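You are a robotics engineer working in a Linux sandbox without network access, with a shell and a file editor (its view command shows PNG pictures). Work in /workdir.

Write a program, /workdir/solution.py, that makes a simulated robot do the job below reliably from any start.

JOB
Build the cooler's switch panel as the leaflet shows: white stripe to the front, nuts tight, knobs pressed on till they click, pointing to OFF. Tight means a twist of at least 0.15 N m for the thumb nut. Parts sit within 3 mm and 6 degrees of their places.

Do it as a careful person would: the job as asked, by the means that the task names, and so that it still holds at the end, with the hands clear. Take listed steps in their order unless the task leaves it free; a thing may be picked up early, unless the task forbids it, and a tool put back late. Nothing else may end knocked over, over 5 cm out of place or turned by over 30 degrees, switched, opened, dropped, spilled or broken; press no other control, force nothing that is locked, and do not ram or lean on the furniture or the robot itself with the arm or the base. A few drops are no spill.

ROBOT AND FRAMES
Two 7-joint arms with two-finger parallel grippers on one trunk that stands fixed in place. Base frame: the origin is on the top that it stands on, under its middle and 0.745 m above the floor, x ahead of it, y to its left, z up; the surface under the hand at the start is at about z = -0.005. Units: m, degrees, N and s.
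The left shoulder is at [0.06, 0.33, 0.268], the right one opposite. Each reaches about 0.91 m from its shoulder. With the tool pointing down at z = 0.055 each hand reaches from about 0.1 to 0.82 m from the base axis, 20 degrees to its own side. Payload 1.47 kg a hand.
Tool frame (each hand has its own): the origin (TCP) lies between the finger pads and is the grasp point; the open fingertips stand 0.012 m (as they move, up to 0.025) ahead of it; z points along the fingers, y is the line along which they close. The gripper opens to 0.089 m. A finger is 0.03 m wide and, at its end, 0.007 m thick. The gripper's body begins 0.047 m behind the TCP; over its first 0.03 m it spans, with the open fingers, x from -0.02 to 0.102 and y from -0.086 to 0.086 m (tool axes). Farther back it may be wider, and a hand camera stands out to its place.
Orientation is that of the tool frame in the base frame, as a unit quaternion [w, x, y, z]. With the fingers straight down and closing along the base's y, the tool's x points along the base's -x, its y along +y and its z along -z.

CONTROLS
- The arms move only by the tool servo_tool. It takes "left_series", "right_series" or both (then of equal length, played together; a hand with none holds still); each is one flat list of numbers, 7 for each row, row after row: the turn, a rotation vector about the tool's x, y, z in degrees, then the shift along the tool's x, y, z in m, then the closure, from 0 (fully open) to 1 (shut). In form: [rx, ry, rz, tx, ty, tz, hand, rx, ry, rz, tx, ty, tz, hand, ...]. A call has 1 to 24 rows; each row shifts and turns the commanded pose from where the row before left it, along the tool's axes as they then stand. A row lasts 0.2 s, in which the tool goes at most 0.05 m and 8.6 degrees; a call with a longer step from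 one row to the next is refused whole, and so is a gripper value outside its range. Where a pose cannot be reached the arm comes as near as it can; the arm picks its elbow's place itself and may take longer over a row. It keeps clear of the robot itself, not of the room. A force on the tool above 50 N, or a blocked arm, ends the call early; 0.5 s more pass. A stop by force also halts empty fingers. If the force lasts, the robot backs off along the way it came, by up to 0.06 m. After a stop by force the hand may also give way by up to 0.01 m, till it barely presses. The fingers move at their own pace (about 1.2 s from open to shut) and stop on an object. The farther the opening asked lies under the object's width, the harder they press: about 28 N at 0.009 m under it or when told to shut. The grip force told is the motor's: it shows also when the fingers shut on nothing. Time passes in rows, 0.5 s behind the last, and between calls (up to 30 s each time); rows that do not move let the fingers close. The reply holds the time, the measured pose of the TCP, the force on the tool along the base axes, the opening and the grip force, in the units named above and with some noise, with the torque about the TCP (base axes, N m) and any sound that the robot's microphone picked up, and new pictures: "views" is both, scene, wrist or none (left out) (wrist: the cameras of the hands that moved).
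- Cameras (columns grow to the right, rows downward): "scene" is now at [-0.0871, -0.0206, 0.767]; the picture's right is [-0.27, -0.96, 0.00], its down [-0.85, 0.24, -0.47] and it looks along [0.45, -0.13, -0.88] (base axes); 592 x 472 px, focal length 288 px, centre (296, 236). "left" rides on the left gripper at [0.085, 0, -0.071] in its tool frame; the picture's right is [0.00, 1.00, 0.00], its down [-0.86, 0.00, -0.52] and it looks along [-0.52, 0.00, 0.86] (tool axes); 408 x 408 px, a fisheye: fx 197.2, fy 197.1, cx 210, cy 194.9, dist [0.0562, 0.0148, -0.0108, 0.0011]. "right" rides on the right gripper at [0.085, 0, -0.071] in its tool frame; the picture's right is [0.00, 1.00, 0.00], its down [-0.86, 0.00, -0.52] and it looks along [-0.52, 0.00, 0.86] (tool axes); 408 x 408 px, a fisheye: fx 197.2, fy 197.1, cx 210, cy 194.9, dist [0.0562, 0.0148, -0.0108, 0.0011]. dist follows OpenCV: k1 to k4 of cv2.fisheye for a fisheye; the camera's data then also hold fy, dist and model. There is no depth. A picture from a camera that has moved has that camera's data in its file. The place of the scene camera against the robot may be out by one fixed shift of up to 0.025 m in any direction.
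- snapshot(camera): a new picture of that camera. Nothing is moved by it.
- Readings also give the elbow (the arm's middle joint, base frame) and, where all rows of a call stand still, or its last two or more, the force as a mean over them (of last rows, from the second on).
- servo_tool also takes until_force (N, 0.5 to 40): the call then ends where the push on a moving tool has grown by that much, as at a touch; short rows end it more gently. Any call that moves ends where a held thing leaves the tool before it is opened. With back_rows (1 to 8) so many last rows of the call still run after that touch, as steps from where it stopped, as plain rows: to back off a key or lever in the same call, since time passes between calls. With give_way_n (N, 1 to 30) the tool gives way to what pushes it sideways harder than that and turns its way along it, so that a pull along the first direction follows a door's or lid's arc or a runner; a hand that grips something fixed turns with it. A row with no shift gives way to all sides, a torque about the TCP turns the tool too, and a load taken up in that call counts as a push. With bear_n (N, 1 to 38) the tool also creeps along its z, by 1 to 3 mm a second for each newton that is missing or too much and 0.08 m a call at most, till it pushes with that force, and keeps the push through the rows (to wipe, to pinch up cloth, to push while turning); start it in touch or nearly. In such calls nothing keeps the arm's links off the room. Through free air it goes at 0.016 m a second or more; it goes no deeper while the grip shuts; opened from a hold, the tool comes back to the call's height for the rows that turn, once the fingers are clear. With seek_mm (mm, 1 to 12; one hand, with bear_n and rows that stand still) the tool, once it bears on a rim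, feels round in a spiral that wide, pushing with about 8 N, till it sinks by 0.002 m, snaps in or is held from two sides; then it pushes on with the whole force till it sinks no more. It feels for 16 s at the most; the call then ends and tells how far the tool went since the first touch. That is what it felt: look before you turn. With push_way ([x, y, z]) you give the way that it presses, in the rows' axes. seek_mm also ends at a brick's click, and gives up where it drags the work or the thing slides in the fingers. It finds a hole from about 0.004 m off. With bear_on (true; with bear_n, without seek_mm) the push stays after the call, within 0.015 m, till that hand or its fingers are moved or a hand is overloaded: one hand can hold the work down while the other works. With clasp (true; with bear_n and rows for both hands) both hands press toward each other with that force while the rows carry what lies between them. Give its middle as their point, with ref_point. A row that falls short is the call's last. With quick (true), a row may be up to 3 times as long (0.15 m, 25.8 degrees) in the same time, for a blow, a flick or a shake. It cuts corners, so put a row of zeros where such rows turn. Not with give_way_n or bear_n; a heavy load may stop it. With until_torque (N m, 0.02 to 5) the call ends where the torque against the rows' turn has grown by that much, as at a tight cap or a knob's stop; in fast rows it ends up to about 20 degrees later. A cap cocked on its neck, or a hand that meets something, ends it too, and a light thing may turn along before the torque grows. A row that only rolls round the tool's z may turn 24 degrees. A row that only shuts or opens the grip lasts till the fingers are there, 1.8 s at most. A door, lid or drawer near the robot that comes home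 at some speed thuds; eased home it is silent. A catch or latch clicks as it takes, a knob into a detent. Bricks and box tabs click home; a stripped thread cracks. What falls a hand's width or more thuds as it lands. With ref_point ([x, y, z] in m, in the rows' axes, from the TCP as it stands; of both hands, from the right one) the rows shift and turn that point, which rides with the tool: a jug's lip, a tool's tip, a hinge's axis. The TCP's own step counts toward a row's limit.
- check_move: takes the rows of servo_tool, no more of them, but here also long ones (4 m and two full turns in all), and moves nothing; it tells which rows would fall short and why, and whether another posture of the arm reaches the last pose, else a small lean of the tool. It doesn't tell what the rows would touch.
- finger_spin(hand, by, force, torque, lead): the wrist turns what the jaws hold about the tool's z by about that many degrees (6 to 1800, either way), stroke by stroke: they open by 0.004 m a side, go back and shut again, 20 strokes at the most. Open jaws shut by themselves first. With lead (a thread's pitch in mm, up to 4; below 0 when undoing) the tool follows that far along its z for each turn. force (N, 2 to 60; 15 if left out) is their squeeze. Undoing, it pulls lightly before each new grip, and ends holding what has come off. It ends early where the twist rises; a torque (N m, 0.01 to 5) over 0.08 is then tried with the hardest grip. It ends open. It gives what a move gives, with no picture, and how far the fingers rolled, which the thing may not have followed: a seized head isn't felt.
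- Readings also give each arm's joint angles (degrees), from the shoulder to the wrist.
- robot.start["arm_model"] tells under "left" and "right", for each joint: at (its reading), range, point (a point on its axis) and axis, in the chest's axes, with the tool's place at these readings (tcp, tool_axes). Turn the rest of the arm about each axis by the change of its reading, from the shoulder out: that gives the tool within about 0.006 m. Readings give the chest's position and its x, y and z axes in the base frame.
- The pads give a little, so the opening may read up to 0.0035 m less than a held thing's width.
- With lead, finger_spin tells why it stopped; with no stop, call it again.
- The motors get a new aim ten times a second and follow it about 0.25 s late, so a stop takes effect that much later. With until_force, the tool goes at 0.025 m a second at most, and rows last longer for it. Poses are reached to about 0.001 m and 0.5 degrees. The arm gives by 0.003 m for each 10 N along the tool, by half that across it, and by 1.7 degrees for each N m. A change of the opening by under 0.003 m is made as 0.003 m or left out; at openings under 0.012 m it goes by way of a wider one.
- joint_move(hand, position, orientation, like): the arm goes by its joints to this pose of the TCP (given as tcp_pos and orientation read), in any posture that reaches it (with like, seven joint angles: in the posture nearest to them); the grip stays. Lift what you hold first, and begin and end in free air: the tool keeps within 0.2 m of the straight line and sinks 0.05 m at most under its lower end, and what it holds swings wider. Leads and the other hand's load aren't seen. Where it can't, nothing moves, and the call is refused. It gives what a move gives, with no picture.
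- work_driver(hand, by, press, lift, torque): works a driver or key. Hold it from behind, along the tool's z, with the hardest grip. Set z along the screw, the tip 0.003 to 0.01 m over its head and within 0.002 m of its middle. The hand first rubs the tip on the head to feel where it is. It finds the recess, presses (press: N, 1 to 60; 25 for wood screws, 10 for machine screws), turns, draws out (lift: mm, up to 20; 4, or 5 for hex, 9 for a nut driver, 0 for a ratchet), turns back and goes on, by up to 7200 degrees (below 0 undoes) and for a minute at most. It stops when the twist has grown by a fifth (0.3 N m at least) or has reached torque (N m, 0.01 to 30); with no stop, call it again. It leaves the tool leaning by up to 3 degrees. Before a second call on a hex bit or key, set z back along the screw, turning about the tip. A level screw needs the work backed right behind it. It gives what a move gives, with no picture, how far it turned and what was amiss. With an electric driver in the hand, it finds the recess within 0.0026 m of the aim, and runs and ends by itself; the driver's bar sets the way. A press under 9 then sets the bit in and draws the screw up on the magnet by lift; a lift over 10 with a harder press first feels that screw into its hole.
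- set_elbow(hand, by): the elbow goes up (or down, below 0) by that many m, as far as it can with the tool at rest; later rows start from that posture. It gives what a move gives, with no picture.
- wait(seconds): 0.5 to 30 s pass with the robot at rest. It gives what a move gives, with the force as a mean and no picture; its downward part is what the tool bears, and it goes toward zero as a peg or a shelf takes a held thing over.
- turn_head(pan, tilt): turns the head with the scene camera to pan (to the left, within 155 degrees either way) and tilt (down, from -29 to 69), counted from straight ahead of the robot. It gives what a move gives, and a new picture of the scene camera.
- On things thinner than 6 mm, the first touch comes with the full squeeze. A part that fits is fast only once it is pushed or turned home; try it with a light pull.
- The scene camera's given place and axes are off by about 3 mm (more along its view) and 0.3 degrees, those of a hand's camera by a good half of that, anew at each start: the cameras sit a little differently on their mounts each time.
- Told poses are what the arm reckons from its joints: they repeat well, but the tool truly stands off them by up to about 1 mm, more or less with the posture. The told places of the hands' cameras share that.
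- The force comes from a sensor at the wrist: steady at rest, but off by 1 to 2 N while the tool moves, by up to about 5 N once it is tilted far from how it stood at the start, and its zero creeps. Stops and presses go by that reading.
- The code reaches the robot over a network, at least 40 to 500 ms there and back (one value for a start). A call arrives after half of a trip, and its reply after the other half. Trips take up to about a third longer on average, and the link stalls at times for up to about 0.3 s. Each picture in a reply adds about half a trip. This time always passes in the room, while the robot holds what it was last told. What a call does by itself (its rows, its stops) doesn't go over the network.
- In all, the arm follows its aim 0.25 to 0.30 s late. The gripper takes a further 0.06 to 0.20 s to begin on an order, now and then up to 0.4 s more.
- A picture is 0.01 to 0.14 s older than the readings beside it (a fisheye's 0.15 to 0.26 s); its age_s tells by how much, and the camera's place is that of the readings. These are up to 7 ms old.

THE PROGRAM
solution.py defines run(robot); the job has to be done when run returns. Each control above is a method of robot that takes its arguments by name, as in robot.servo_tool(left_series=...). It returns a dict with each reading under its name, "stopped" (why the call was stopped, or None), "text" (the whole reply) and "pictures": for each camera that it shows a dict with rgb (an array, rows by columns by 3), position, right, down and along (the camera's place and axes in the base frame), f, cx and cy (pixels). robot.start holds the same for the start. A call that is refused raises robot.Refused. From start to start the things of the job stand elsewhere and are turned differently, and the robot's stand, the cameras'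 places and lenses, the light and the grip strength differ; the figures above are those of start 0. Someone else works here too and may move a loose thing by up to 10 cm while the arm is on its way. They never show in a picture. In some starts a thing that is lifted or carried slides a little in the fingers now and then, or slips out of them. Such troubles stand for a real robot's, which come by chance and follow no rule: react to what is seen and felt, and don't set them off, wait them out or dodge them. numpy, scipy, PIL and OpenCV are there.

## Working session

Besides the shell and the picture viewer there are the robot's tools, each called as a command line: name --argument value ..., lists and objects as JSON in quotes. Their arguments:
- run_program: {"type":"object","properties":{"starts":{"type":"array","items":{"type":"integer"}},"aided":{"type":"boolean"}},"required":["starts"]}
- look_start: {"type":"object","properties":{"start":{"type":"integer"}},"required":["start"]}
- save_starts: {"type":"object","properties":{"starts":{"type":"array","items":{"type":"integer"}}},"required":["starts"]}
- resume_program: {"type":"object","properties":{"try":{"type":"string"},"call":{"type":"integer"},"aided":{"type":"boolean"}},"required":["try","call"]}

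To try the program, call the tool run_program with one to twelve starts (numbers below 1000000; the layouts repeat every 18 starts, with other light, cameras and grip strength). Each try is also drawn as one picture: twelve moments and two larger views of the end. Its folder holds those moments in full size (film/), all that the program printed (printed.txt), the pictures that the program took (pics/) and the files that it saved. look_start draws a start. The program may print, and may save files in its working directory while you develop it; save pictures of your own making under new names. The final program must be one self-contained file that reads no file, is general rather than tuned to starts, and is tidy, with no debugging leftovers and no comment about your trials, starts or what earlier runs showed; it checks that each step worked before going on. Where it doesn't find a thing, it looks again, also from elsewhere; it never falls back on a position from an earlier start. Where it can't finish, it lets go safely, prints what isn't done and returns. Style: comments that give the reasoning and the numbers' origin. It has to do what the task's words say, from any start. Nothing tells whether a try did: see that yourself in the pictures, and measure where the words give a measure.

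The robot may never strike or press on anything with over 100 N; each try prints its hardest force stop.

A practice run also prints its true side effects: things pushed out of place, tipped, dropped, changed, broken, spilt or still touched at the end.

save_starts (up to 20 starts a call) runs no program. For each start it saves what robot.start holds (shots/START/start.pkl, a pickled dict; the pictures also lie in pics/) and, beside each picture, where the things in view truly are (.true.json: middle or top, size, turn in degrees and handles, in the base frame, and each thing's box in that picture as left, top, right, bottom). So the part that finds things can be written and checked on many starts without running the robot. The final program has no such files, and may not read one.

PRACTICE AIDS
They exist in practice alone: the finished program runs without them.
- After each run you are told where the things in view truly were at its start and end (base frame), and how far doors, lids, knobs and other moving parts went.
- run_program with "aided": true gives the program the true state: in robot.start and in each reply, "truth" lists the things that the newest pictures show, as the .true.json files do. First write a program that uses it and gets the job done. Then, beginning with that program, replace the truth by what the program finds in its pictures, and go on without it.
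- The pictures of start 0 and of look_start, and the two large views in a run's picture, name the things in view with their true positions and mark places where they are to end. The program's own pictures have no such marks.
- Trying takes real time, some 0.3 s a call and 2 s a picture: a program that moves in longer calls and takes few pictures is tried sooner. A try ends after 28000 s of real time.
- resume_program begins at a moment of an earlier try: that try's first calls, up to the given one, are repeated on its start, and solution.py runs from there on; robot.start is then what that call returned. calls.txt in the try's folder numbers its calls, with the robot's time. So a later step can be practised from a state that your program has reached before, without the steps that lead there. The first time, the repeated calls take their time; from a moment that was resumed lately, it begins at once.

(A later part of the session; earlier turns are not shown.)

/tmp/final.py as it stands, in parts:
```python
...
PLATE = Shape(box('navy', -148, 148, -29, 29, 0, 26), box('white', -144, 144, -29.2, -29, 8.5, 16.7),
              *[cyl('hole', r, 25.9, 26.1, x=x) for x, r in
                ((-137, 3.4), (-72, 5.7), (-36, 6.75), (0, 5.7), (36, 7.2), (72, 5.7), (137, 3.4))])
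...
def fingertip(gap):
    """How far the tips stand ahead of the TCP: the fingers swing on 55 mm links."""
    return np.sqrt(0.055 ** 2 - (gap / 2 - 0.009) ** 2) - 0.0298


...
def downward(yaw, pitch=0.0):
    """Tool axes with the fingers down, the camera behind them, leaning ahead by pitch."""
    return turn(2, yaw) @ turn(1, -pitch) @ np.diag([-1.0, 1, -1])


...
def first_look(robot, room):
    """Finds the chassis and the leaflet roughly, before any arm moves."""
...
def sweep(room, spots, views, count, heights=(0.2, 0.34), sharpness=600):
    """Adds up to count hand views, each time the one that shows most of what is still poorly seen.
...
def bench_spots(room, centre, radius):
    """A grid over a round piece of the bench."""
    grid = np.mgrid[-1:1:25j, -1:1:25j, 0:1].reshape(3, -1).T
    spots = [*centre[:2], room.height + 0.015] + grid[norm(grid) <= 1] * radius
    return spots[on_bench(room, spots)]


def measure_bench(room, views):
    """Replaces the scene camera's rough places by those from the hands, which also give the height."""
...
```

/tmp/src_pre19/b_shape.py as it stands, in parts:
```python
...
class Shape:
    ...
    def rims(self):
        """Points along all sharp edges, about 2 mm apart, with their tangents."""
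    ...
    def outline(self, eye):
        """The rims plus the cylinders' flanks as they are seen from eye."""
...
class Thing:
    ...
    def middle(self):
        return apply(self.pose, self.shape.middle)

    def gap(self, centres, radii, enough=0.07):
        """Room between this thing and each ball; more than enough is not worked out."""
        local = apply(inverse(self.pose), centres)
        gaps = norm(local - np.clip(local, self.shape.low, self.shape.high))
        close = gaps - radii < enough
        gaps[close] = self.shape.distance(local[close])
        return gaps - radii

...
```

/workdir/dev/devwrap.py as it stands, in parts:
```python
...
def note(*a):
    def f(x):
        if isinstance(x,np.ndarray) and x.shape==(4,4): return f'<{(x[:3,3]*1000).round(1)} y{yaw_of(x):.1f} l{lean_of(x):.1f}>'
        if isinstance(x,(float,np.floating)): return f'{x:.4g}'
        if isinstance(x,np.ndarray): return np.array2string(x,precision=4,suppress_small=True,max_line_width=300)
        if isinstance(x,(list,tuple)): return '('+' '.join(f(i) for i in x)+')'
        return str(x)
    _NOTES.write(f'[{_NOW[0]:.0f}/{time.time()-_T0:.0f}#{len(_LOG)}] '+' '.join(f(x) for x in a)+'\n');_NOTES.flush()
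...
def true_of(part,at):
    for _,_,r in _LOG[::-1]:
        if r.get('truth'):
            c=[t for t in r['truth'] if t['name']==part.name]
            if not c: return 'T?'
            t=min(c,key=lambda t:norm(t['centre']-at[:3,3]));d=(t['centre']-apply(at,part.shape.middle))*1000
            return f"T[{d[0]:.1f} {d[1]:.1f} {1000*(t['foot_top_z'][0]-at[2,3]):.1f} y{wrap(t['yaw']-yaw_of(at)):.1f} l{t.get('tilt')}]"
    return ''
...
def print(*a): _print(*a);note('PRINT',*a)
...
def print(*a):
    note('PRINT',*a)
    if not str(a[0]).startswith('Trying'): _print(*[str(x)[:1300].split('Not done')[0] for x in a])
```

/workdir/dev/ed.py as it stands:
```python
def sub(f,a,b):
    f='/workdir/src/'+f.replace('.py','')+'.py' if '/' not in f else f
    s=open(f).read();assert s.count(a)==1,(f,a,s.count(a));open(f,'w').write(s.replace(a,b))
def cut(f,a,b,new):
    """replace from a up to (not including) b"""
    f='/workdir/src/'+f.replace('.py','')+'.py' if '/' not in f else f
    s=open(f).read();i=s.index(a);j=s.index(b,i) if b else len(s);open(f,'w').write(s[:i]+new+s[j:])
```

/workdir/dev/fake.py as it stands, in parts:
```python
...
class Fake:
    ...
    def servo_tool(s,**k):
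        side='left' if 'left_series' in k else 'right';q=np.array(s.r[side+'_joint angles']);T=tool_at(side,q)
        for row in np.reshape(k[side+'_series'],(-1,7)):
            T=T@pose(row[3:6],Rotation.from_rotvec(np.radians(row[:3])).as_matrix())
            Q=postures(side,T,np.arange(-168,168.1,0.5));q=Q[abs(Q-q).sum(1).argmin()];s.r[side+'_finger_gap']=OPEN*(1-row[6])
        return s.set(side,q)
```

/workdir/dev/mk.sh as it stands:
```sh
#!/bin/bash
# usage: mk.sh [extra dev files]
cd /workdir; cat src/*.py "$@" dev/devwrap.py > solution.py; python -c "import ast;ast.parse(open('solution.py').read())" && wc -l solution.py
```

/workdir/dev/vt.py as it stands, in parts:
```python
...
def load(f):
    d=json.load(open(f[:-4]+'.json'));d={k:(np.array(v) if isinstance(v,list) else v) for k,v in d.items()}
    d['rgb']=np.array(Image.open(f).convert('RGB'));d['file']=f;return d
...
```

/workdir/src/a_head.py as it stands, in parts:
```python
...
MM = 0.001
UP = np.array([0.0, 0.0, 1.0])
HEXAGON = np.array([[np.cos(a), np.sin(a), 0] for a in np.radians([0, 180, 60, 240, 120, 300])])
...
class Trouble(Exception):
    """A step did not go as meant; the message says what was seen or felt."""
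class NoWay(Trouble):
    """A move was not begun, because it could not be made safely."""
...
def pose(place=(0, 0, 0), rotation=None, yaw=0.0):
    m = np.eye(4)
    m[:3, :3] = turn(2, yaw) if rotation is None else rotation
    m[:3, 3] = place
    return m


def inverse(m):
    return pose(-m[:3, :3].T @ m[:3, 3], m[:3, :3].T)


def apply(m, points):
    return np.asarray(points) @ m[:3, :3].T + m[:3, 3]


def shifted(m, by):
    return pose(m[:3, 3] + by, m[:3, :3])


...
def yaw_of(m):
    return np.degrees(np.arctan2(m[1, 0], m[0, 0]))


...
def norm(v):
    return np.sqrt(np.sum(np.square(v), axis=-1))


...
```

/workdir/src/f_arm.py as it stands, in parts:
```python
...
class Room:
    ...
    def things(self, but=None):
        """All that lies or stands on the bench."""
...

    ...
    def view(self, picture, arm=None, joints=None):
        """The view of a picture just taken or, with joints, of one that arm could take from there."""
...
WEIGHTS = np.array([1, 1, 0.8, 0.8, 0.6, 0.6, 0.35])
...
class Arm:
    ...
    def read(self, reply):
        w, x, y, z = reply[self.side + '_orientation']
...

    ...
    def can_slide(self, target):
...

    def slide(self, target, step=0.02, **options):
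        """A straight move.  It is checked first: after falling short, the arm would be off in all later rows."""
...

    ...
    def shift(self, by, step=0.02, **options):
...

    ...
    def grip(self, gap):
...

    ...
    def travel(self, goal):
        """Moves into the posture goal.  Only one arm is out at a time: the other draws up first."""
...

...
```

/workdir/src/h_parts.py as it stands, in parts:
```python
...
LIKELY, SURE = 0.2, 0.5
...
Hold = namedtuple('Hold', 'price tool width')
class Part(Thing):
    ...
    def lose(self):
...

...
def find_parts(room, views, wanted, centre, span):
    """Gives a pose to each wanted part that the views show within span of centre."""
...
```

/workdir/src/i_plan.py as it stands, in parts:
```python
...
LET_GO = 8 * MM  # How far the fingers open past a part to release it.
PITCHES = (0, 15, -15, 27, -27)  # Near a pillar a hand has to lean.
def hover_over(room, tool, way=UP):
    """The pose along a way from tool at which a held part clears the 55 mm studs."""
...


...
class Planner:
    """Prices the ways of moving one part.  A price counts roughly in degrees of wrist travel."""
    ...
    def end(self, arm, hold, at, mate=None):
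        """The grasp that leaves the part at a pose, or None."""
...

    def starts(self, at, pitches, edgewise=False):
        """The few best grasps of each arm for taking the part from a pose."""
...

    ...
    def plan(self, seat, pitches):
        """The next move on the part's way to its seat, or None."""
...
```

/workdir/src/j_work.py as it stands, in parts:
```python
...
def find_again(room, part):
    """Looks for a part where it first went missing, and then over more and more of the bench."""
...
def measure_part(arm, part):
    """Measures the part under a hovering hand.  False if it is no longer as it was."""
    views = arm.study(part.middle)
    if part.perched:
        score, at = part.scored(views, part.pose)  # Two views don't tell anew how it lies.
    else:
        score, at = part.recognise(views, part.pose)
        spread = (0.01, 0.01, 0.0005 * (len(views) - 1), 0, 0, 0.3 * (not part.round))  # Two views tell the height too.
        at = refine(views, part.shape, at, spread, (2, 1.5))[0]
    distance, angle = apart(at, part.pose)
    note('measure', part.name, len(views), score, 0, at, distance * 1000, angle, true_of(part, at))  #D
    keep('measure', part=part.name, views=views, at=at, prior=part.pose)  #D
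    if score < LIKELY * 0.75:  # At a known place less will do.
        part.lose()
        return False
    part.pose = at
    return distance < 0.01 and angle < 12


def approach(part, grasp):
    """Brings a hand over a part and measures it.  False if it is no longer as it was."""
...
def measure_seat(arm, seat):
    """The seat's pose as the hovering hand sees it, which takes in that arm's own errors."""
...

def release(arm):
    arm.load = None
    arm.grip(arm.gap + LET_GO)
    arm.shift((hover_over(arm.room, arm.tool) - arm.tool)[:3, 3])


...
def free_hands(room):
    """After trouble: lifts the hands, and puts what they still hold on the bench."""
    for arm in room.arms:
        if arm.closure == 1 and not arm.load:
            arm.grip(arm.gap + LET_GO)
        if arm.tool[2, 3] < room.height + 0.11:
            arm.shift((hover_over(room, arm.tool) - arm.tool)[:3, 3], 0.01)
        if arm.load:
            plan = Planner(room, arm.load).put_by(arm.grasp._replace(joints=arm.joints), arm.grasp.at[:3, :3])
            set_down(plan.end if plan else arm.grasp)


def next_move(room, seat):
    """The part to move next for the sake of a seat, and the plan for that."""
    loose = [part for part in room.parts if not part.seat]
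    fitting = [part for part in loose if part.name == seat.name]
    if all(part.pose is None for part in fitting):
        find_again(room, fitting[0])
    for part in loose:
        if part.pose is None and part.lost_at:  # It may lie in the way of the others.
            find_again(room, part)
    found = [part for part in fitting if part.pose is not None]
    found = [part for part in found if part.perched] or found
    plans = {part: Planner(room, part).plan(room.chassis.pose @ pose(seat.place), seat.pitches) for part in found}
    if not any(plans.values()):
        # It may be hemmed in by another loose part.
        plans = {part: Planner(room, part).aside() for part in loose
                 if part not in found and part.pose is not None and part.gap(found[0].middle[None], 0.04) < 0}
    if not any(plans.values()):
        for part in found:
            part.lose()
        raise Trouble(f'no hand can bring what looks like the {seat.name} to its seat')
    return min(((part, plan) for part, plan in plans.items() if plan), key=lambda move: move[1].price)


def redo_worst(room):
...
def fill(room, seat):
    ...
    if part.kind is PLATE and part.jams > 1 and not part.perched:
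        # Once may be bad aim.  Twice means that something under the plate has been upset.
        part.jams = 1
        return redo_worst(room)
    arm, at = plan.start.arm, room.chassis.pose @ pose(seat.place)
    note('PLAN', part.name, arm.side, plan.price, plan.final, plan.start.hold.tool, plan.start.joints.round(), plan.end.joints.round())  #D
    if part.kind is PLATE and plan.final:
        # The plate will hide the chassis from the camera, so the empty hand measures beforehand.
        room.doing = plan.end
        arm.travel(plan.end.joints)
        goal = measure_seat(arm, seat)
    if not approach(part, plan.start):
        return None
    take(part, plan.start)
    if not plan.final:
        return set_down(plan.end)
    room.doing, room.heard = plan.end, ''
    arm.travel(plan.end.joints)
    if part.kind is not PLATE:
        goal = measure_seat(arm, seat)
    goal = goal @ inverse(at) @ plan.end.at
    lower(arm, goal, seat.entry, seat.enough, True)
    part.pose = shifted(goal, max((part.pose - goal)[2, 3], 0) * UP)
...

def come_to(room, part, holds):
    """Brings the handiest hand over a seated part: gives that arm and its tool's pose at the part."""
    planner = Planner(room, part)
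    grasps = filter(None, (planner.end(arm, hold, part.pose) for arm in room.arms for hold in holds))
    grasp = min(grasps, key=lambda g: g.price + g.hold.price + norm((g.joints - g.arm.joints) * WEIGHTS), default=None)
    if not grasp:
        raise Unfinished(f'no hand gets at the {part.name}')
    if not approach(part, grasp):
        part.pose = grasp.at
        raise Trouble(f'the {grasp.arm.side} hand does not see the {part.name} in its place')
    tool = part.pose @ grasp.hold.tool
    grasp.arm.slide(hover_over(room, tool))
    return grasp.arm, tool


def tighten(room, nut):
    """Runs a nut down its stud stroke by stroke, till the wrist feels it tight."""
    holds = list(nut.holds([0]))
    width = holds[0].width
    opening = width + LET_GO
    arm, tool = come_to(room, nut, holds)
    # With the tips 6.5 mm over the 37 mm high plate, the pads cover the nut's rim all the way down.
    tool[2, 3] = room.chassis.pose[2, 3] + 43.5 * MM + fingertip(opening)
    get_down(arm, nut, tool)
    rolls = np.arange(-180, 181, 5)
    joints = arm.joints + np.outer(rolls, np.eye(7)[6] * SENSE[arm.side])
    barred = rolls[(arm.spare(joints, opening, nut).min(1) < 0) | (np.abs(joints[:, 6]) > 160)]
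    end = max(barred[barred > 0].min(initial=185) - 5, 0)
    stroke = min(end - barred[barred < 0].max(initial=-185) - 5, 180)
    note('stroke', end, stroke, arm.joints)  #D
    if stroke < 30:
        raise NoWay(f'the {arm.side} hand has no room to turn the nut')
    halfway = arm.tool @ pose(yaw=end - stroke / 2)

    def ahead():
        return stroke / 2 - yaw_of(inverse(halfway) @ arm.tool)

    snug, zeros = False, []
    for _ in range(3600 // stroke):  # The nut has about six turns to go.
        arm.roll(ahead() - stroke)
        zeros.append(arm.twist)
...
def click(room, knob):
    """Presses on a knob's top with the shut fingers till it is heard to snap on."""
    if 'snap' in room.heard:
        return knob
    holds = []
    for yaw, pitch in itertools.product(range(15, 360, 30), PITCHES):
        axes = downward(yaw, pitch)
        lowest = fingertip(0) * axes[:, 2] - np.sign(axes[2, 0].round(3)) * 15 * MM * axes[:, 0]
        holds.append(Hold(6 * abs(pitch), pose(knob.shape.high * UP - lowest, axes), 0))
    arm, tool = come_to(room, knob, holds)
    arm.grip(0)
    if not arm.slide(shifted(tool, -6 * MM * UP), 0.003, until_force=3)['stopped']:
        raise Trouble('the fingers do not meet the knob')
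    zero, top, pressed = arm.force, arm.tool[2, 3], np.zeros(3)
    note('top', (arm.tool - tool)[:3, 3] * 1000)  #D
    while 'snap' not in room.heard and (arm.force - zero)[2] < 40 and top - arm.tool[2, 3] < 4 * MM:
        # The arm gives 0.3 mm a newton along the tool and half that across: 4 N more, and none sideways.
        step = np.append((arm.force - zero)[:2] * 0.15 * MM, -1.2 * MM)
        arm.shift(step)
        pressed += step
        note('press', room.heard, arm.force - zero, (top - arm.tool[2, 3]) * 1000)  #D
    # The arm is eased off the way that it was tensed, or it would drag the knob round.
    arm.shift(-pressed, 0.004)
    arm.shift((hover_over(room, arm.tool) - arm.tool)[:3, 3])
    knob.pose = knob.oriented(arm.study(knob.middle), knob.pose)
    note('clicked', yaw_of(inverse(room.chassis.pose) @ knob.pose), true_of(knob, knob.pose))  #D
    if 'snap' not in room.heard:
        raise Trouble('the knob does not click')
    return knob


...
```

```bash
cd /workdir/dev; cat > e9.py <<'EOF'
from ed import *
sub('j_work','''    if score < LIKELY * 0.75:  # At a known place less will do.
        part.lose()
        return False
    part.pose = at
    return distance < 0.01 and angle < 12
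''','''    unmoved = distance < 0.01 and angle < 12
    # At a known place less will do.  A plate that has been moved lengthwise still half fits its old outline.
    if score < (LIKELY * 0.75 if unmoved else SURE if part.kind is PLATE else LIKELY):
        part.lose()
        return False
    part.pose = at
    return unmoved
''')
sub('j_work','''        room.doing = plan.end
        arm.travel(plan.end.joints)
        goal = measure_seat(arm, seat)
    if not approach''','''        room.doing = plan.end
        arm.grip(plan.end.opening)
        arm.travel(plan.end.joints)
        goal = measure_seat(arm, seat)
        if not arm.can_slide(goal @ plan.end.hold.tool):
            raise NoWay(f'the {arm.side} hand would not get down with the face plate')
    if not approach''')
sub('j_work','''def release(arm):
    arm.load = None
    arm.grip(arm.gap + LET_GO)
    arm.shift((hover_over(arm.room, arm.tool) - arm.tool)[:3, 3])
''','''def rise(arm, step=0.02):
    arm.shift((hover_over(arm.room, arm.tool) - arm.tool)[:3, 3], step)


def release(arm):
    arm.load = None
    arm.grip(arm.gap + LET_GO)
    rise(arm)
''')
sub('j_work','''            arm.shift((hover_over(room, arm.tool) - arm.tool)[:3, 3], 0.01)
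''','''            rise(arm, 0.01)
''')
sub('j_work','''    arm.shift((hover_over(room, arm.tool) - arm.tool)[:3, 3])
    knob.pose''','''    rise(arm)
    knob.pose''')
cut('j_work','def come_to(','def tighten(','')
cut('j_work','''    holds = []
    for yaw, pitch in itertools.product(range(15, 360, 30), PITCHES):''','''    while 'snap' not in room.heard and''','''    arm = touch(room, knob)
    zero, top, pressed = arm.force, arm.tool[2, 3], np.zeros(3)
''')
sub('j_work','''def next_move(room, seat):''','''def come_to(room, part, holds):
    """Brings the handiest hand over a part that is not to be lifted: gives that arm and its tool's pose at the part."""
    planner = Planner(room, part)
    grasps = filter(None, (planner.end(arm, hold, part.pose) for arm in room.arms for hold in holds))
    grasp = min(grasps, key=lambda g: g.price + g.hold.price + norm((g.joints - g.arm.joints) * WEIGHTS), default=None)
    if not grasp:
        raise NoWay(f'no hand gets at the {part.name}')
    if not approach(part, grasp):
        part.pose = grasp.at
        raise Trouble(f'the {grasp.arm.side} hand does not see the {part.name} in its place')
    tool = part.pose @ grasp.hold.tool
    grasp.arm.slide(hover_over(room, tool))
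    return grasp.arm, tool


def touch(room, part):
    """Sets a hand's shut fingertips lightly on a part's top, and gives that arm."""
    top, holds = [*part.middle[:2], apply(part.pose, part.shape.rims()[0])[:, 2].max()], []
    for yaw, pitch in itertools.product(range(15, 360, 30), PITCHES):
        axes = downward(yaw_of(part.pose) + yaw, pitch)
        lowest = fingertip(0) * axes[:, 2] - np.sign(axes[2, 0].round(3)) * 15 * MM * axes[:, 0]
        holds.append(Hold(6 * abs(pitch), inverse(part.pose) @ pose(top - lowest, axes), 0))
    arm, tool = come_to(room, part, holds)
    arm.grip(0)
    if not arm.slide(shifted(tool, -6 * MM * UP), 0.003, until_force=3)['stopped']:
        raise Trouble(f'the fingers do not meet the {part.name}')
    note('top', (arm.tool - tool)[:3, 3] * 1000)  #D
    return arm


def draw_out(room, part):
    """Drags a part by its top to where the fingers have room to get round it."""
    arm, obstacles = touch(room, part), room.body + room.things(part)
    rim = apply(part.pose, part.shape.rims()[0])
    way = max(0.035 * HEXAGON, key=lambda by: min(thing.gap(rim + by, 0).min() for thing in obstacles))
    arm.slide(shifted(arm.tool, way), 0.004, bear_n=6, push_way=(-arm.tool[2, :3]).tolist())
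    note('drawn', way, arm.force, true_of(part, shifted(part.pose, way)))  #D
    rise(arm)


def next_move(room, seat):''')
sub('j_work','''        if part.pose is None and part.lost_at:  # It may lie in the way of the others.
            find_again(room, part)
''','''        if part.pose is None and part.lost_at:  # It isn't needed yet, but may lie in the way of the others.
            with suppress(Unfinished):
                find_again(room, part)
''')
sub('j_work','''        for part in found:
            part.lose()
        raise Trouble(f'no hand can bring''','''        for part in found:
            if part.lost_at and not Planner(room, part).starts(part.pose, PITCHES, True):
                with suppress(Trouble):
                    draw_out(room, part)
            part.lose()
        raise Trouble(f'no hand can bring''')
EOF
python e9.py; cat devwrap.py; sed -n 1,139p ../src/b_shape.py | grep -n "middle\|def gap" ; cat ../src/g_survey.py | sed -n 1,90p; sed -n 425,436p ../runs/031_start150/calls.txt | cut -c1-200
```

```text
# ---- development harness (not part of the final program)
import pickle, time, traceback
_LOG=[];_T0=time.time();_NOW=[0.0];_TRUTH={}
def note(*a):
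    def f(x):
        if isinstance(x,np.ndarray) and x.shape==(4,4): return f'<{(x[:3,3]*1000).round(1)} y{yaw_of(x):.1f} l{lean_of(x):.1f}>'
        if isinstance(x,(float,np.floating)): return f'{x:.4g}'
        if isinstance(x,np.ndarray): return np.array2string(x,precision=4,suppress_small=True,max_line_width=300)
        if isinstance(x,(list,tuple)): return '('+' '.join(f(i) for i in x)+')'
        return str(x)
    _NOTES.write(f'[{_NOW[0]:.0f}/{time.time()-_T0:.0f}#{len(_LOG)}] '+' '.join(f(x) for x in a)+'\n');_NOTES.flush()
_KEEP=[]
def keep(tag,views,**k):
    _KEEP.append(dict(tag=tag,call=len(_LOG),views=[dict(picture=v.picture,camera=v.camera,centres=v.centres,radii=v.radii,screens=[(t.name,t.shape.solids,t.pose) for t in v.screens],neighbours=[(t.name,t.pose) for t in v.neighbours]) for v in views],**k))
def true_of(part,at):
    for _,_,r in _LOG[::-1]:
        if r.get('truth'):
            c=[t for t in r['truth'] if t['name']==part.name]
            if not c: return 'T?'
            t=min(c,key=lambda t:norm(t['centre']-at[:3,3]));d=(t['centre']-apply(at,part.shape.middle))*1000
            return f"T[{d[0]:.1f} {d[1]:.1f} {1000*(t['foot_top_z'][0]-at[2,3]):.1f} y{wrap(t['yaw']-yaw_of(at)):.1f} l{t.get('tilt')}]"
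    return ''
class _Spy:
    def __init__(s,r): s.r=r;s.start=r.start;s.Refused=r.Refused
    def __getattr__(s,n):
        def call(**k):
            try: r=getattr(s.r,n)(**k)
            except s.r.Refused as e: note('REFUSAL',n,str(e).replace('\n',' ')[:400]);raise
            _NOW[0]=r.get('time',_NOW[0]);_LOG.append((n,k,r));return r
        return call
_run=run;_print=print
def print(*a): _print(*a);note('PRINT',*a)
def run(robot):
    global _NOTES
    _NOTES=open('notes.txt','w');_LOG.append(('start',{},robot.start))
    try: _run(_Spy(robot))
    except Exception: print(traceback.format_exc()[-1200:])
    note('end cpu',time.process_time());pickle.dump((_LOG,_KEEP),open('log.pkl','wb'))
def print(*a):
    note('PRINT',*a)
    if not str(a[0]).startswith('Trying'): _print(*[str(x)[:1300].split('Not done')[0] for x in a])
37:        self.middle = (self.low + self.high) / 2
38:        self.size = norm(self.high - self.middle)
118:    def middle(self):
119:        return apply(self.pose, self.shape.middle)
121:    def gap(self, centres, radii, enough=0.07):
132:        way = self.middle - eye
# ----------------------------------------------------------------------------
# Getting to know the bench
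# ----------------------------------------------------------------------------

def first_look(robot, room):
    """Finds the chassis and the leaflet roughly, before any arm moves."""
    picture = robot.start['pictures']['scene']
    for pan in (0, 35, -35, None):
        views = [room.view(picture)]
        chart = Chart(views, room.height + 0.008, (0.35, 0), (0.42, 0.72))
        # The robot faces the bench, so the chassis's back points more ahead than behind.
        yaw = yaw_of(chart.find(CHASSIS_IN_JIG, range(-180, 0, 5))[1])
        likeness, chassis = chart.find(CHASSIS_IN_JIG, yaw + np.arange(-3, 4))
        chassis[2, 3] = room.height
        leaflet, quality = find_leaflet(views, chassis)
        if likeness > 0.2 and quality > 0.45:
            room.chassis.pose, room.wall.pose, room.leaflet.pose = chassis, chassis, leaflet
            return
        if pan is not None:
            picture = robot.turn_head(pan=pan, tilt=62)['pictures']['scene']
    raise Trouble('the chassis and the leaflet are not to be seen')


def sweep(room, spots, views, count, heights=(0.2, 0.34), sharpness=600):
    """Adds up to count hand views, each time the one that shows most of what is still poorly seen.

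    Sharpness is in pixels a metre on the bench, summed over the views as squares.
    """
    def seen(view):
        scale = view.picture['f'] * (view.eye[2] - room.height) / norm(spots - view.eye) ** 2
        return np.minimum(view.shows(spots, grow=0.012) * (scale / sharpness) ** 2, 0.7)

    offers = []
    for arm in room.arms:
        joints = arm.plain_postures(240, heights, (0, -15, -25))
        joints = joints[arm.spare(joints, arm.gap).min(1) > 0.03]
        offers += [(arm, q, seen(room.view(arm.picture, arm, q))) for q in joints]
    known = sum((seen(view) for view in views), np.zeros(len(spots)))
    for _ in range(count):
        gains = [np.mean(np.minimum(known + new, 1) ** 0.5 - np.minimum(known, 1) ** 0.5) for *_, new in offers]
        # Past 80 degrees of its first joint an arm has to thread by the mast.
        effort = [1 + norm((q - arm.joints) * WEIGHTS) / 400 + (q[0] > 80) + (arm.tool[2, 3] > 0.5)
                  for arm, q, _ in offers]
        best = np.argmax(np.divide(gains, effort))
        if gains[best] < 0.005:
            break
        arm, joints, _ = offers.pop(best)
        try:
            arm.travel(joints)
        except NoWay:
            note('noway', arm.side, arm.joints.round(), joints.round())  #D
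            continue
        views.append(arm.look())
        known += seen(views[-1])
        note('sweep', arm.side, gains[best], np.minimum(known, 1).mean())  #D
    return views


def on_bench(room, points, margin=0.015):
    """Whether points are over the bench, by a margin, and within a hand's reach."""
    reach = np.minimum(*[norm((points - at)[..., :2]) for at in SHOULDER.values()])
    return (BENCH.distance(apply(inverse(room.chassis.pose), points)) < -margin) & (reach < 0.85)


def bench_spots(room, centre, radius):
    """A grid over a round piece of the bench."""
    grid = np.mgrid[-1:1:25j, -1:1:25j, 0:1].reshape(3, -1).T
    spots = [*centre[:2], room.height + 0.015] + grid[norm(grid) <= 1] * radius
    return spots[on_bench(room, spots)]


def measure_bench(room, views):
    """Replaces the scene camera's rough places by those from the hands, which also give the height."""
    rough = room.chassis.pose
    chart = Chart(views, room.height + 0.008, rough[:2, 3], (0.24, 0.24))
    chassis = chart.find(CHASSIS_IN_JIG, yaw_of(rough) + np.arange(-6, 6.1, 2))[1]
    chassis[2, 3] = room.height
    room.chassis.pose, quality = refine(views, CHASSIS_IN_JIG, chassis, LEVEL, (4, 3, 2, 2))
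    note('chassis', room.chassis.pose, quality)  #D
    if quality < 0.4:
        raise Trouble('the hand cameras do not find the chassis')
    room.chassis.pose = calibrate(views, room.arms, room.chassis.shape, room.chassis.pose)
    room.chassis.shape, room.wall.pose, room.height = CHASSIS, room.chassis.pose, room.chassis.pose[2, 3]
    leaflet, room.leaflet.pose = shifted(room.leaflet.pose, (room.chassis.pose - rough)[:3, 3]), None
    room.leaflet.pose = refine(views, LEAFLET_FACE, leaflet, reaches=(8, 5, 3, 2))[0]
    note('leaflet', room.leaflet.pose, apart(leaflet, room.leaflet.pose))  #D
425 855.7 s joint_move
426 856.7 s servo_tool
427 858.7 s joint_move
428 859.8 s servo_tool
429 862.5 s joint_move
430 863.5 s servo_tool
431 873.7 s joint_move
432 874.7 s servo_tool
433 877.9 s joint_move
434 878.9 s servo_tool
435 884.3 s joint_move
436 885.4 s servo_tool
```

```bash
cd /workdir/dev; cat > late.py <<'EOF'


# ---- development only: resume with the inner parts already seated
def survey(robot, room):
    first_look(robot, room)
    views = [room.view(arm.picture, arm) for arm in room.arms]
    sweep(room, bench_spots(room, room.chassis.middle, 0.5), views, 10)
    measure_bench(room, views)
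    for seat in _ls()[:6]:
        p=[p for p in room.parts if p.name==seat.name][0];p.seat=seat;p.pose=room.chassis.pose@pose(seat.place)
    find_parts(room, views, room.parts[6:], room.chassis.middle, 0.66)
_ls=leaflet_steps
def leaflet_steps(): return _ls()[6:]
_r0=run
def run(robot):
    st=dict(robot.servo_tool(left_series=[0]*7,right_series=[0]*7));st['pictures']={}
    for c in ('scene','left','right'): st['pictures'].update(robot.snapshot(camera=c)['pictures'])
    robot.start=st;_r0(robot)
EOF
cd ..; dev/mk.sh dev/late.py
```

```text
2372 solution.py
```

resume_program --try "031_start150" --call 431 --aided true

```text
start 150: the program ran to its end; ended at 1872 s after 513 calls; force stops 0; side effects: none; picture: runs/032_start150/film.png
truly, at the start (base frame, m): blue switch middle [0.178, 0.245, 0.011], turned -86.0 degrees; black switch middle [0.308, 0.315, 0.011], turned -76.0 degrees; yellow switch middle [0.091, 0.214, 0.011], turned -99.0 degrees; capacitor middle [0.276, 0.099, 0.002], turned 68.0 degrees; pilot lamp middle [0.128, 0.149, 0.007], turned 120.0 degrees; fuse holder middle [0.164, 0.348, 0.007], turned -9.0 degrees; face plate middle [0.367, -0.167, 0.004], turned 88.0 degrees; thumb nut middle [0.285, -0.28, -0.002], turned 43.0 degrees; thumb nut middle [0.295, -0.372, -0.002], turned 7.0 degrees; pointer knob middle [0.086, -0.182, 0.0], turned -55.0 degrees; pointer knob middle [0.229, -0.338, 0.0], turned -147.0 degrees; pointer knob middle [0.209, -0.404, 0.0], turned -107.0 degrees; panel leaflet middle [0.529, -0.062, 0.124], turned -94.0 degrees; panel chassis middle [0.196, -0.04, 0.022], turned -94.0 degrees
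truly, at the end (base frame, m): pilot lamp middle [0.199, -0.005, 0.018], turned 115.0 degrees; fuse holder middle [0.194, -0.077, 0.018], turned 78.0 degrees; face plate middle [0.197, -0.04, 0.015], turned -94.0 degrees; thumb nut middle [0.206, 0.096, 0.035], turned 28.0 degrees; thumb nut middle [0.187, -0.178, 0.035], turned 24.0 degrees; pointer knob middle [0.202, 0.031, 0.04], turned -93.0 degrees; pointer knob middle [0.196, -0.04, 0.04], turned -93.0 degrees; pointer knob middle [0.192, -0.113, 0.04], turned -94.0 degrees
The panel is built.
```

```bash
cd /workdir; grep -v " move \|sweep\|cand\| turn \|tight\|press" runs/032_start150/notes.txt | cut -c1-220 | head -40
```

```text
[933/600#32] chassis <[196.1 -40.3  -9.6] y-93.8 l0.0> 0.6266
[933/602#32] lens [-1.37  1.76 -0.46  0.17  0.18  0.02] [ 0.9  -0.42  0.53  0.13 -0.23  0.24] <[196.1 -40.4  -9.5] y-93.6 l0.0>
[933/602#32] leaflet <[433.1 -55.8  -9.5] y-94.1 l30.0> (0.009843 0.1096)
[933/605#32] found face plate 0.5359 <[ 390.7 -166.3   -9.5] y87.3 l0.0> T[0.2 0.3 0.5 y-0.3 l0]
[933/610#32] found pointer knob 0.5188 <[  85.8 -181.4   -9.5] y-56.0 l0.0> T[0.2 -0.6 0.5 y1.0 l0]
[933/614#32] found pointer knob 0.5319 <[ 228.8 -337.1   -9.5] y-146.9 l0.0> T[0.2 -0.9 0.5 y-0.1 l0]
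[933/627#32] found pointer knob 0.492 <[ 209.  -402.9   -9.5] y-112.0 l0.0> T[0.0 -1.1 0.5 y5.0 l0]
[933/631#32] found thumb nut 0.4796 <[ 294.3 -371.1   -9.5] y0.0 l0.0> T[0.7 -0.9 0.5 y7.0 l0]
[933/636#32] found thumb nut 0.4429 <[ 284.5 -279.8   -9.5] y0.0 l0.0> T[0.5 -0.2 0.5 y43.0 l0]
[933/641#32] PRINT Trying again: no hand can bring what looks like the face plate to its seat.
[979/668#42] found face plate 0.5053 <[ 390.9 -166.1   -9.5] y87.3 l0.0> T[-0.0 0.1 0.5 y-0.3 l0]
[996/685#48] measure face plate 2 0.6247 0 <[ 391.3 -166.4  -10.3] y87.3 l0.0> 0.9693 0.0181 T[-0.4 0.4 1.3 y-0.3 l0]
[1006/691#53] top [0.1563 0.6132 1.3687]
[1008/695#55] drawn [-0.035  0.     0.   ] [ 1.4 -0.4  6.7] T[4.6 -2.6 1.3 y-0.3 l0]
[1010/696#56] PRINT Trying again: no hand can bring what looks like the face plate to its seat.
[1028/710#65] found face plate 0.5802 <[ 360.8 -169.2   -9.5] y86.7 l0.0> T[0.1 0.2 0.5 y0.3 l0]
[1028/712#65] PLAN face plate left 44.23 True <[ 0.   0.  30.4] y-0.0 l180.0> [ 63.  29.  -4.  98.   3.  53. 144.] [ 67.  -4.   2. 142.   0.  41. -24.]
[1042/720#71] seat 2 0.7756 <[ 0.3  0.8 -0.6] y-0.0 l0.0>
[1054/728#78] measure face plate 2 0.4386 0 <[ 359.9 -169.3  -10.3] y86.6 l0.0> 1.227 0.04846 T[1.0 0.3 1.3 y0.4 l0]
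[1063/734#83] grip face plate 0.058 [-0.941   0.1794 -0.1626] [-0.3 -0.8  0. ]
[1077/752#91] settled [ 0.0481 -0.0851 -0.1579] 0.3547 0.1439
[1081/758#92] touch 3 [ 0.0429 -0.2783 -0.4421] [-0.4 -0.5 -0.4] T[0.1 -0.0 1.5 y-0.2 l0]
[1090/764#98] sits face plate 0.6229 True T[0.2 0.7 1.1 y-0.3 l0]
[1090/765#98] PLAN thumb nut left 130.8 True <[ 0.   0.  29.2] y-90.0 l180.0> [ 69.  42.   1.  76.  -0.  62. -20.] [ 57. -29.   1. 164.   1.  45. -36.]
[1102/773#105] measure thumb nut 2 0.7306 0 <[ 284.9 -279.9  -10.3] y0.0 l0.0> 0.9612 0 T[0.1 -0.1 1.3 y43.0 l0]
[1110/778#110] grip thumb nut 0.0212 [-0.5103  0.0435  0.1418] [ 0.2 -0.7 -0.3]
[1120/791#116] pin 2 0.7209 [-136.5499    0.397    37.    ]
[1130/802#124] settled [-0.366  -0.1305 -0.5333] 0.1631 -0.01814
[1133/806#125] touch 3 [-0.0581  0.1963  5.5333] [ 0.5 -0.5 -0.6] T[-0.0 0.2 1.5 y43.6 l0]
[1141/812#131] sits thumb nut 0.8173 True T[-0.0 0.4 1.5 y43.7 l0]
[1149/817#137] measure thumb nut 2 0.7847 0 <[206.2  96.2  32.5] y-3.7 l0.0> 0.7005 0 T[-0.2 -0.2 1.5 y43.7 l0]
[1154/820#141] stroke 120 180 [ 55.9 -17.6   2.4 167.7   1.3  29.9 -36.6]
[1291/1001#201] PLAN thumb nut right 333.9 False <[ 0.   0.  29.2] y-0.0 l180.0> [ 11. -42. -25. 170. -22.  51.   6.] [ 41. -15.  -3. 154.  -1.  41.   9.]
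[1307/1011#209] measure thumb nut 2 0.4598 0 <[ 294.9 -371.6   -9.7] y0.0 l0.0> 0.7893 0 T[0.1 -0.4 0.7 y7.0 l0]
[1315/1016#214] grip thumb nut 0.0215 [-0.1471  0.6885 -0.0157] [ 0.  -1.1  1.1]
[1330/1031#224] settled [ 0.2841 -0.1101  0.2813] 0.269 -0.269
[1332/1034#225] touch 3 [-0.2234  0.2901 -0.2813] [ 0.  -1.2  0.7] T[-0.7 -0.3 0.8 y7.7 l1]
[1335/1036#227] PLAN thumb nut left 52.61 True <[ 0.   0.  29.2] y-90.0 l180.0> [ 60.  18.  -0. 114.   0.  48.  -0.] [ 76.  18.  -1. 114.   0.  49.  12.]
[1349/1044#235] measure thumb nut 2 0.5558 0 <[ 321.4 -123.8  -10.1] y30.0 l0.0> 0.8415 0 T[-0.4 -0.2 1.1 y8.0 l0]
[1357/1049#240] grip thumb nut 0.0215 [ 0.7069 -0.1432 -0.5817] [ 0.2 -0.2 -0.7]
```

```bash
cd /workdir; for d in runs/0{1,2,3}*_start*; do if [ -f $d/notes.txt ]; then n=$(grep -c "slipped out" $d/notes.txt); e=$(grep "PRINT" $d/notes.txt | tail -1 | cut -c1-110); else n=$(grep -c "slipped out" $d/printed.txt); e=$(tail -1 $d/printed.txt| cut -c1-90); fi; if [ "$n" != 0 ]; then w=$(cat $d/notes.txt $d/printed.txt 2>/dev/null | grep -o "the [a-z ]* slipped" | sed 's/the //;s/ slipped//' | tr '\n' ','); echo "$(basename $d) $w $e"; fi; done; ls runs | wc -l
```

```text
013_start26 yellow switch,yellow switch, [436/470#228] PRINT Traceback (most recent call last):
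019_start45 pointer knob,pointer knob, [1509/1558#862] PRINT Stopped, because twenty goes did not do it.  Not done: pointer knob.
020_start60 black switch,black switch, [493/603#203] PRINT Stopped, because no hand can bring the black switch to its seat.  Not done: black switch, 
020_start62 black switch,blue switch,face plate,thumb nut,black switch,blue switch,face plate,thumb nut, [1706/1809#981] PRINT The panel is built.
020_start63 black switch,black switch, [1306/1521#691] PRINT The panel is built.
020_start66 blue switch,blue switch, [488/594#232] PRINT Stopped, because the blue switch is not to be found.  Not done: blue switch, fuse holder, 
021_start77 pointer knob,pointer knob, [1857/2273#1062] PRINT The panel is built.
021_start78 black switch,black switch, [974/1608#436] PRINT Stopped, because the fuse holder is nowhere to be found within reach.  Not done: fuse hol
021_start79 yellow switch,yellow switch, [772/1296#347] PRINT Stopped, because twenty goes did not do it.  Not done: yellow switch, black switch, blue 
022_start80 fuse holder,fuse holder,fuse holder,thumb nut,pointer knob,pointer knob,pointer knob, [3941/4196#1896] PRINT The panel is built.
022_start81 thumb nut, [2129/2961#1155] PRINT The panel is built.
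022_start82 blue switch,thumb nut,pointer knob, [2577/3368#1285] PRINT The panel is built.
022_start84 black switch,pointer knob, [2071/2775#1050] PRINT The panel is built.
022_start88 fuse holder, [1462/1844#898] PRINT The panel is built.
023_start100 black switch, [1189/1380#675] PRINT The panel is built.
023_start93 face plate, [1101/1228#675] PRINT The panel is built.
023_start95 yellow switch,thumb nut, [1738/1748#848] PRINT The panel is built.
024_start106 capacitor, [1276/1094#647] PRINT The panel is built.
024_start108 capacitor,face plate, [1295/1271#646] PRINT The panel is built.
025_start111 face plate,face plate, [1482/1429#733] PRINT Stopped, because the face plate is nowhere to be found within reach.  Not done: face pla
027_start123 blue switch,pointer knob, [1513/1755#796] PRINT The panel is built.
027_start125 black switch, [1310/1724#787] PRINT The panel is built.
027_start127 black switch,face plate,black switch, [1910/2594#1014] PRINT The panel is built.
027_start129 black switch, [1288/1584#694] PRINT The panel is built.
028_start127 thumb nut,thumb nut, [1315/1775#783] PRINT The panel is built.
028_start139 blue switch,blue switch,capacitor, [1266/1704#752] PRINT The panel is built.
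028_start140 thumb nut, [1328/1703#743] PRINT The panel is built.
028_start141 thumb nut,thumb nut,thumb nut, [1420/1851#802] PRINT The panel is built.
030_start1010 pointer knob, The panel is built.
031_start1007 blue switch, [1859/2163#1083] PRINT The panel is built.
031_start143 face plate,face plate,pointer knob, [1595/1825#810] PRINT The panel is built.
031_start146 pointer knob, [1128/1413#587] PRINT Stopped, because the pointer knob is nowhere to be found within reach.  Not done: pointe
031_start149 yellow switch, [1421/1628#717] PRINT The panel is built.
031_start150 black switch,black switch,blue switch,face plate, [1272/1417#598] PRINT Stopped, because the face plate is nowhere to be found within reach.  Not done: face pla
176
```

```bash
cd /workdir; grep -n -B14 -A3 "slipped out" runs/031_start146/notes.txt | cut -c1-200 | tail -24
```

```text
189-[843/1000#476] press  [-1.  -0.4  4. ] 0
190-[844/1001#477] press  [-0.9 -0.2  5.5] 0
191-[845/1003#478] press  [-2.5 -0.7 10.5] 0.2
192-[846/1004#479] press  [-1.9 -2.3 12.7] 0.2
193-[847/1006#480] press  [-2.7 -1.  14.6] 0.3
194-[848/1008#481] press  [-3.7 -1.3 16.9] 0.3
195-[849/1009#482] press  [-2.1 -0.5 18. ] 0.4
196-[850/1011#483] press  [-2.9 -0.8 20.4] 0.5
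197-[850/1013#484] press snap [-4.2 -1.5 22.5] 1.4
198-[859/1024#490] clicked 0.05218 T[0.6 0.3 0.9 y0.4 l0]
199-[863/1038#491] PLAN pointer knob right 58.35 True <[ 0.   0.  27.8] y15.0 l180.0> [-27.   5.  -2. 130.   0.  45.  52.] [  9. -21.   4. 156.   2.  45.  44.]
200-[873/1043#493] move right [ 0.4544 -0.5467  0.1189] [-27.   5.  -2. 130.   0.  45.  52.] off 8.367
201-[879/1050#497] measure pointer knob 2 0.6825 0 <[ 454.1 -547.    -2.2] y-97.5 l0.0> 1.174 1.46 T[0.9 0.0 2.2 y0.5 l0]
202-[888/1056#502] grip pointer knob 0.0375 [-0.1705  0.5221 -0.0008] [-0.1  0.2  0.1]
203:[892/1059#504] PRINT Trying again: the pointer knob slipped out of the fingers.
204-[896/1064#506] move right [ 0.369  -0.357   0.1444] [ -5. -37.   0. 169.   0.  33. -45.] off 0.3177
205-[897/1065#507] sweep right 0.5317 0.3405
206-[899/1066#508] move right [ 0.4104 -0.4148  0.1529] [-14. -29.   0. 168.   0.  17. -61.] off 1.7
```

```bash
cd /workdir/dev; cat sb.py | head -30; cat > t92.py <<'EOF'
import pickle,glob,sys,numpy as np
np.set_printoptions(precision=3,suppress=True)
for d in sorted(glob.glob('../runs/0[23]*_start*/log.pkl')):
    run=d.split('/')[2]
    if int(run[:3])<23: continue
    if 'slipped out' not in open(d.replace('log.pkl','notes.txt')).read(): continue
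    L,K=pickle.load(open(d,'rb'))
    for line in open(d.replace('log.pkl','notes.txt')):
        if 'slipped out' in line:
            i=int(line.split('#')[1].split(']')[0]);name=line.split('again: the ')[1].split(' slipped')[0]
            n,k,r=L[i];side=k.get('hand') or ('left' if 'left_series' in k else 'right')
            j=i-1
            while 'time' not in L[j][2] or side+'_tcp_pos' not in L[j][2]: j-=1
            a=np.array(L[j][2][side+'_tcp_pos']);b=np.array(r[side+'_tcp_pos'])
            nxt=None
            for _,_,q in L[i+1:i+40]:
                c=[t for t in q.get('truth') or [] if t['name']==name]
                if c:
                    t=min(c,key=lambda t:np.linalg.norm(np.array(t['centre'])[:2]-b[:2]));dd=np.linalg.norm(np.array(t['centre'])[:2]-b[:2])
                    if nxt is None or dd<nxt[0]: nxt=(round(dd,3),t.get('tilt'))
            print(run,name,n,'from',a,'at',b,'goal',np.array(k.get('position',[0])),'dt',round(r['time']-L[j][2]['time'],1),nxt)
    del L,K
EOF
python t92.py
```

```text
# search benchmark helpers
from kp import *
import collections
def load_search(f):
    k,tr,last,st=pickle.load(open(f,'rb'))
    room=Room(R(st));room.height=k['height'];NB=k['views'][-1]['neighbours'];room.chassis.pose=NB[0][1];room.chassis.shape=CHASSIS;room.wall.pose=k['wall']
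    for p,(n,at) in zip(room.parts,NB[1:]): p.pose=at
    V=[View(v['picture'],v['camera'],FakeArm('x'),[Thing(n,SH.get(n) or Shape(*[('hole',*x[1:]) for x in s]),p) for n,s,p in v['screens']],[room.chassis,*room.parts,*room.footplates,*room.body[:3]],v['centres'],v['radii']) for v in k['views']]
    room.leaflet.pose=next(p for n,s,p in k['views'][0]['screens'] if n=='leaflet')
    for p in room.parts:
        if p.pose is not None and (np.abs(apply(inverse(room.chassis.pose),p.middle)[:2])<[0.16,0.03]).all(): p.seat=True
    p=next(p for p in room.parts if p.name==k['part'] and p.pose is None);p.dropped=True;p.lost_at=[shifted(room.chassis.pose,0.1*UP)]
    others=[q.middle for q in room.parts if q.name==p.name and q.pose is not None]
    tr=[t for t in tr if all(norm(t['centre']-o)>0.012 for o in others)]
    return room,V,p,k,(tr[0] if tr else None)
def files(limit=3):
    cnt=collections.Counter();out=[]
    idx=pickle.load(open('/tmp/S.idx','rb')) if glob.glob('/tmp/S.idx') else {}
    for f in sorted(glob.glob('/tmp/S/*.pkl')):
        if f not in idx: k=pickle.load(open(f,'rb'))[0];idx[f]=(k['part'],k['radius'])
        key=(f[:-9],idx[f][0]);cnt[key]+=1
        if cnt[key]<=limit: out.append(f)
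    pickle.dump(idx,open('/tmp/S.idx','wb'));return out,idx
023_start100 black switch servo_tool from [0.67  0.468 0.113] at [0.67  0.468 0.113] goal [0] dt 1.4 (np.float64(0.005), 0)
023_start93 face plate servo_tool from [ 0.384 -0.138  0.108] at [ 0.384 -0.139  0.108] goal [0] dt 1.4 (np.float64(0.006), 0)
023_start95 yellow switch servo_tool from [ 0.253 -0.249  0.128] at [ 0.253 -0.248  0.128] goal [0] dt 1.6 (np.float64(0.05), 90)
023_start95 thumb nut servo_tool from [ 0.551 -0.352  0.109] at [ 0.551 -0.352  0.109] goal [0] dt 1.6 (np.float64(0.015), 90)
024_start106 capacitor servo_tool from [ 0.307 -0.095  0.119] at [ 0.307 -0.095  0.119] goal [0] dt 1.5 (np.float64(0.026), 90)
024_start108 capacitor servo_tool from [ 0.142 -0.074  0.05 ] at [ 0.142 -0.074  0.05 ] goal [0] dt 1.3 (np.float64(0.001), 0)
024_start108 face plate servo_tool from [ 0.395 -0.078  0.107] at [ 0.395 -0.078  0.107] goal [0] dt 1.5 (np.float64(0.001), 0)
025_start111 face plate servo_tool from [0.148 0.073 0.103] at [0.148 0.073 0.103] goal [0] dt 1.5 (np.float64(0.001), 0)
025_start111 face plate servo_tool from [ 0.337 -0.237  0.118] at [ 0.337 -0.237  0.118] goal [0] dt 1.5 (np.float64(0.03), 26)
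027_start123 blue switch servo_tool from [0.287 0.044 0.111] at [0.287 0.044 0.111] goal [0] dt 1.6 (np.float64(0.042), 2)
027_start123 pointer knob servo_tool from [ 0.168 -0.148  0.111] at [ 0.168 -0.148  0.111] goal [0] dt 1.7 (np.float64(0.017), 0)
027_start125 black switch servo_tool from [0.292 0.018 0.11 ] at [0.292 0.019 0.109] goal [0] dt 1.2 (np.float64(0.052), 108)
027_start127 black switch servo_tool from [ 0.25  -0.069  0.109] at [ 0.25  -0.069  0.109] goal [0] dt 1.2 (np.float64(0.055), 132)
027_start127 face plate servo_tool from [0.402 0.117 0.129] at [0.404 0.115 0.13 ] goal [0] dt 1.2 (np.float64(0.04), 0)
027_start127 black switch servo_tool from [ 0.193 -0.056  0.111] at [ 0.191 -0.057  0.11 ] goal [0] dt 1.2 (np.float64(0.054), 96)
027_start129 black switch servo_tool from [ 0.354 -0.257  0.109] at [ 0.354 -0.257  0.109] goal [0] dt 1.5 (np.float64(0.004), 0)
028_start127 thumb nut servo_tool from [ 0.301 -0.24   0.119] at [ 0.301 -0.24   0.119] goal [0] dt 1.0 (np.float64(0.024), 90)
028_start127 thumb nut servo_tool from [0.37  0.15  0.141] at [0.37  0.15  0.141] goal [0] dt 1.2 (np.float64(0.014), 0)
028_start139 blue switch servo_tool from [0.252 0.071 0.11 ] at [0.252 0.071 0.109] goal [0] dt 1.2 (np.float64(0.026), 24)
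028_start139 blue switch servo_tool from [0.253 0.058 0.11 ] at [0.252 0.058 0.11 ] goal [0] dt 0.9 (np.float64(0.005), 18)
028_start139 capacitor servo_tool from [0.295 0.172 0.109] at [0.295 0.173 0.109] goal [0] dt 1.2 (np.float64(0.013), 0)
028_start140 thumb nut servo_tool from [ 0.383 -0.323  0.118] at [ 0.384 -0.322  0.118] goal [0] dt 1.2 (np.float64(0.068), 180)
028_start141 thumb nut servo_tool from [ 0.618 -0.397  0.114] at [ 0.618 -0.397  0.114] goal [0] dt 1.2 (np.float64(0.014), 90)
028_start141 thumb nut servo_tool from [ 0.358 -0.08   0.153] at [ 0.36  -0.08   0.153] goal [0] dt 1.0 (np.float64(0.096), 90)
028_start141 thumb nut servo_tool from [ 0.39  -0.113  0.121] at [ 0.385 -0.105  0.121] goal [0] dt 1.5 (np.float64(0.05), 0)
031_start1007 blue switch servo_tool from [ 0.22  -0.259  0.076] at [ 0.22  -0.259  0.076] goal [0] dt 1.0 (np.float64(0.003), 0)
031_start143 face plate servo_tool from [ 0.315 -0.028  0.047] at [ 0.315 -0.027  0.047] goal [0] dt 2.3 (np.float64(0.005), 15)
031_start143 face plate servo_tool from [0.382 0.085 0.05 ] at [0.382 0.086 0.049] goal [0] dt 1.8 (np.float64(0.035), 0)
031_start143 pointer knob servo_tool from [ 0.178 -0.668  0.093] at [ 0.179 -0.669  0.093] goal [0] dt 1.5 (np.float64(0.018), 0)
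031_start146 pointer knob servo_tool from [ 0.399 -0.29   0.13 ] at [ 0.4   -0.291  0.13 ] goal [0] dt 1.3 (np.float64(0.116), 0)
031_start149 yellow switch servo_tool from [ 0.382 -0.279  0.117] at [ 0.382 -0.278  0.117] goal [0] dt 1.4 (np.float64(0.004), 23)
031_start150 black switch servo_tool from [ 0.196 -0.04   0.11 ] at [ 0.196 -0.04   0.11 ] goal [0] dt 1.5 (np.float64(0.05), 90)
031_start150 black switch servo_tool from [0.201 0.045 0.109] at [0.201 0.044 0.109] goal [0] dt 1.6 (np.float64(0.013), 0)
031_start150 blue switch servo_tool from [0.173 0.245 0.11 ] at [0.173 0.245 0.11 ] goal [0] dt 1.2 (np.float64(0.015), 0)
031_start150 face plate servo_tool from [ 0.366 -0.167  0.111] at [ 0.366 -0.167  0.11 ] goal [0] dt 1.6 (np.float64(0.025), 0)
```

```bash
cd /workdir; python dev/final.py /tmp/f.py; dev/mk.sh
```

```text
2274 lines
undefined set()
3 blank 0
2354 solution.py
```

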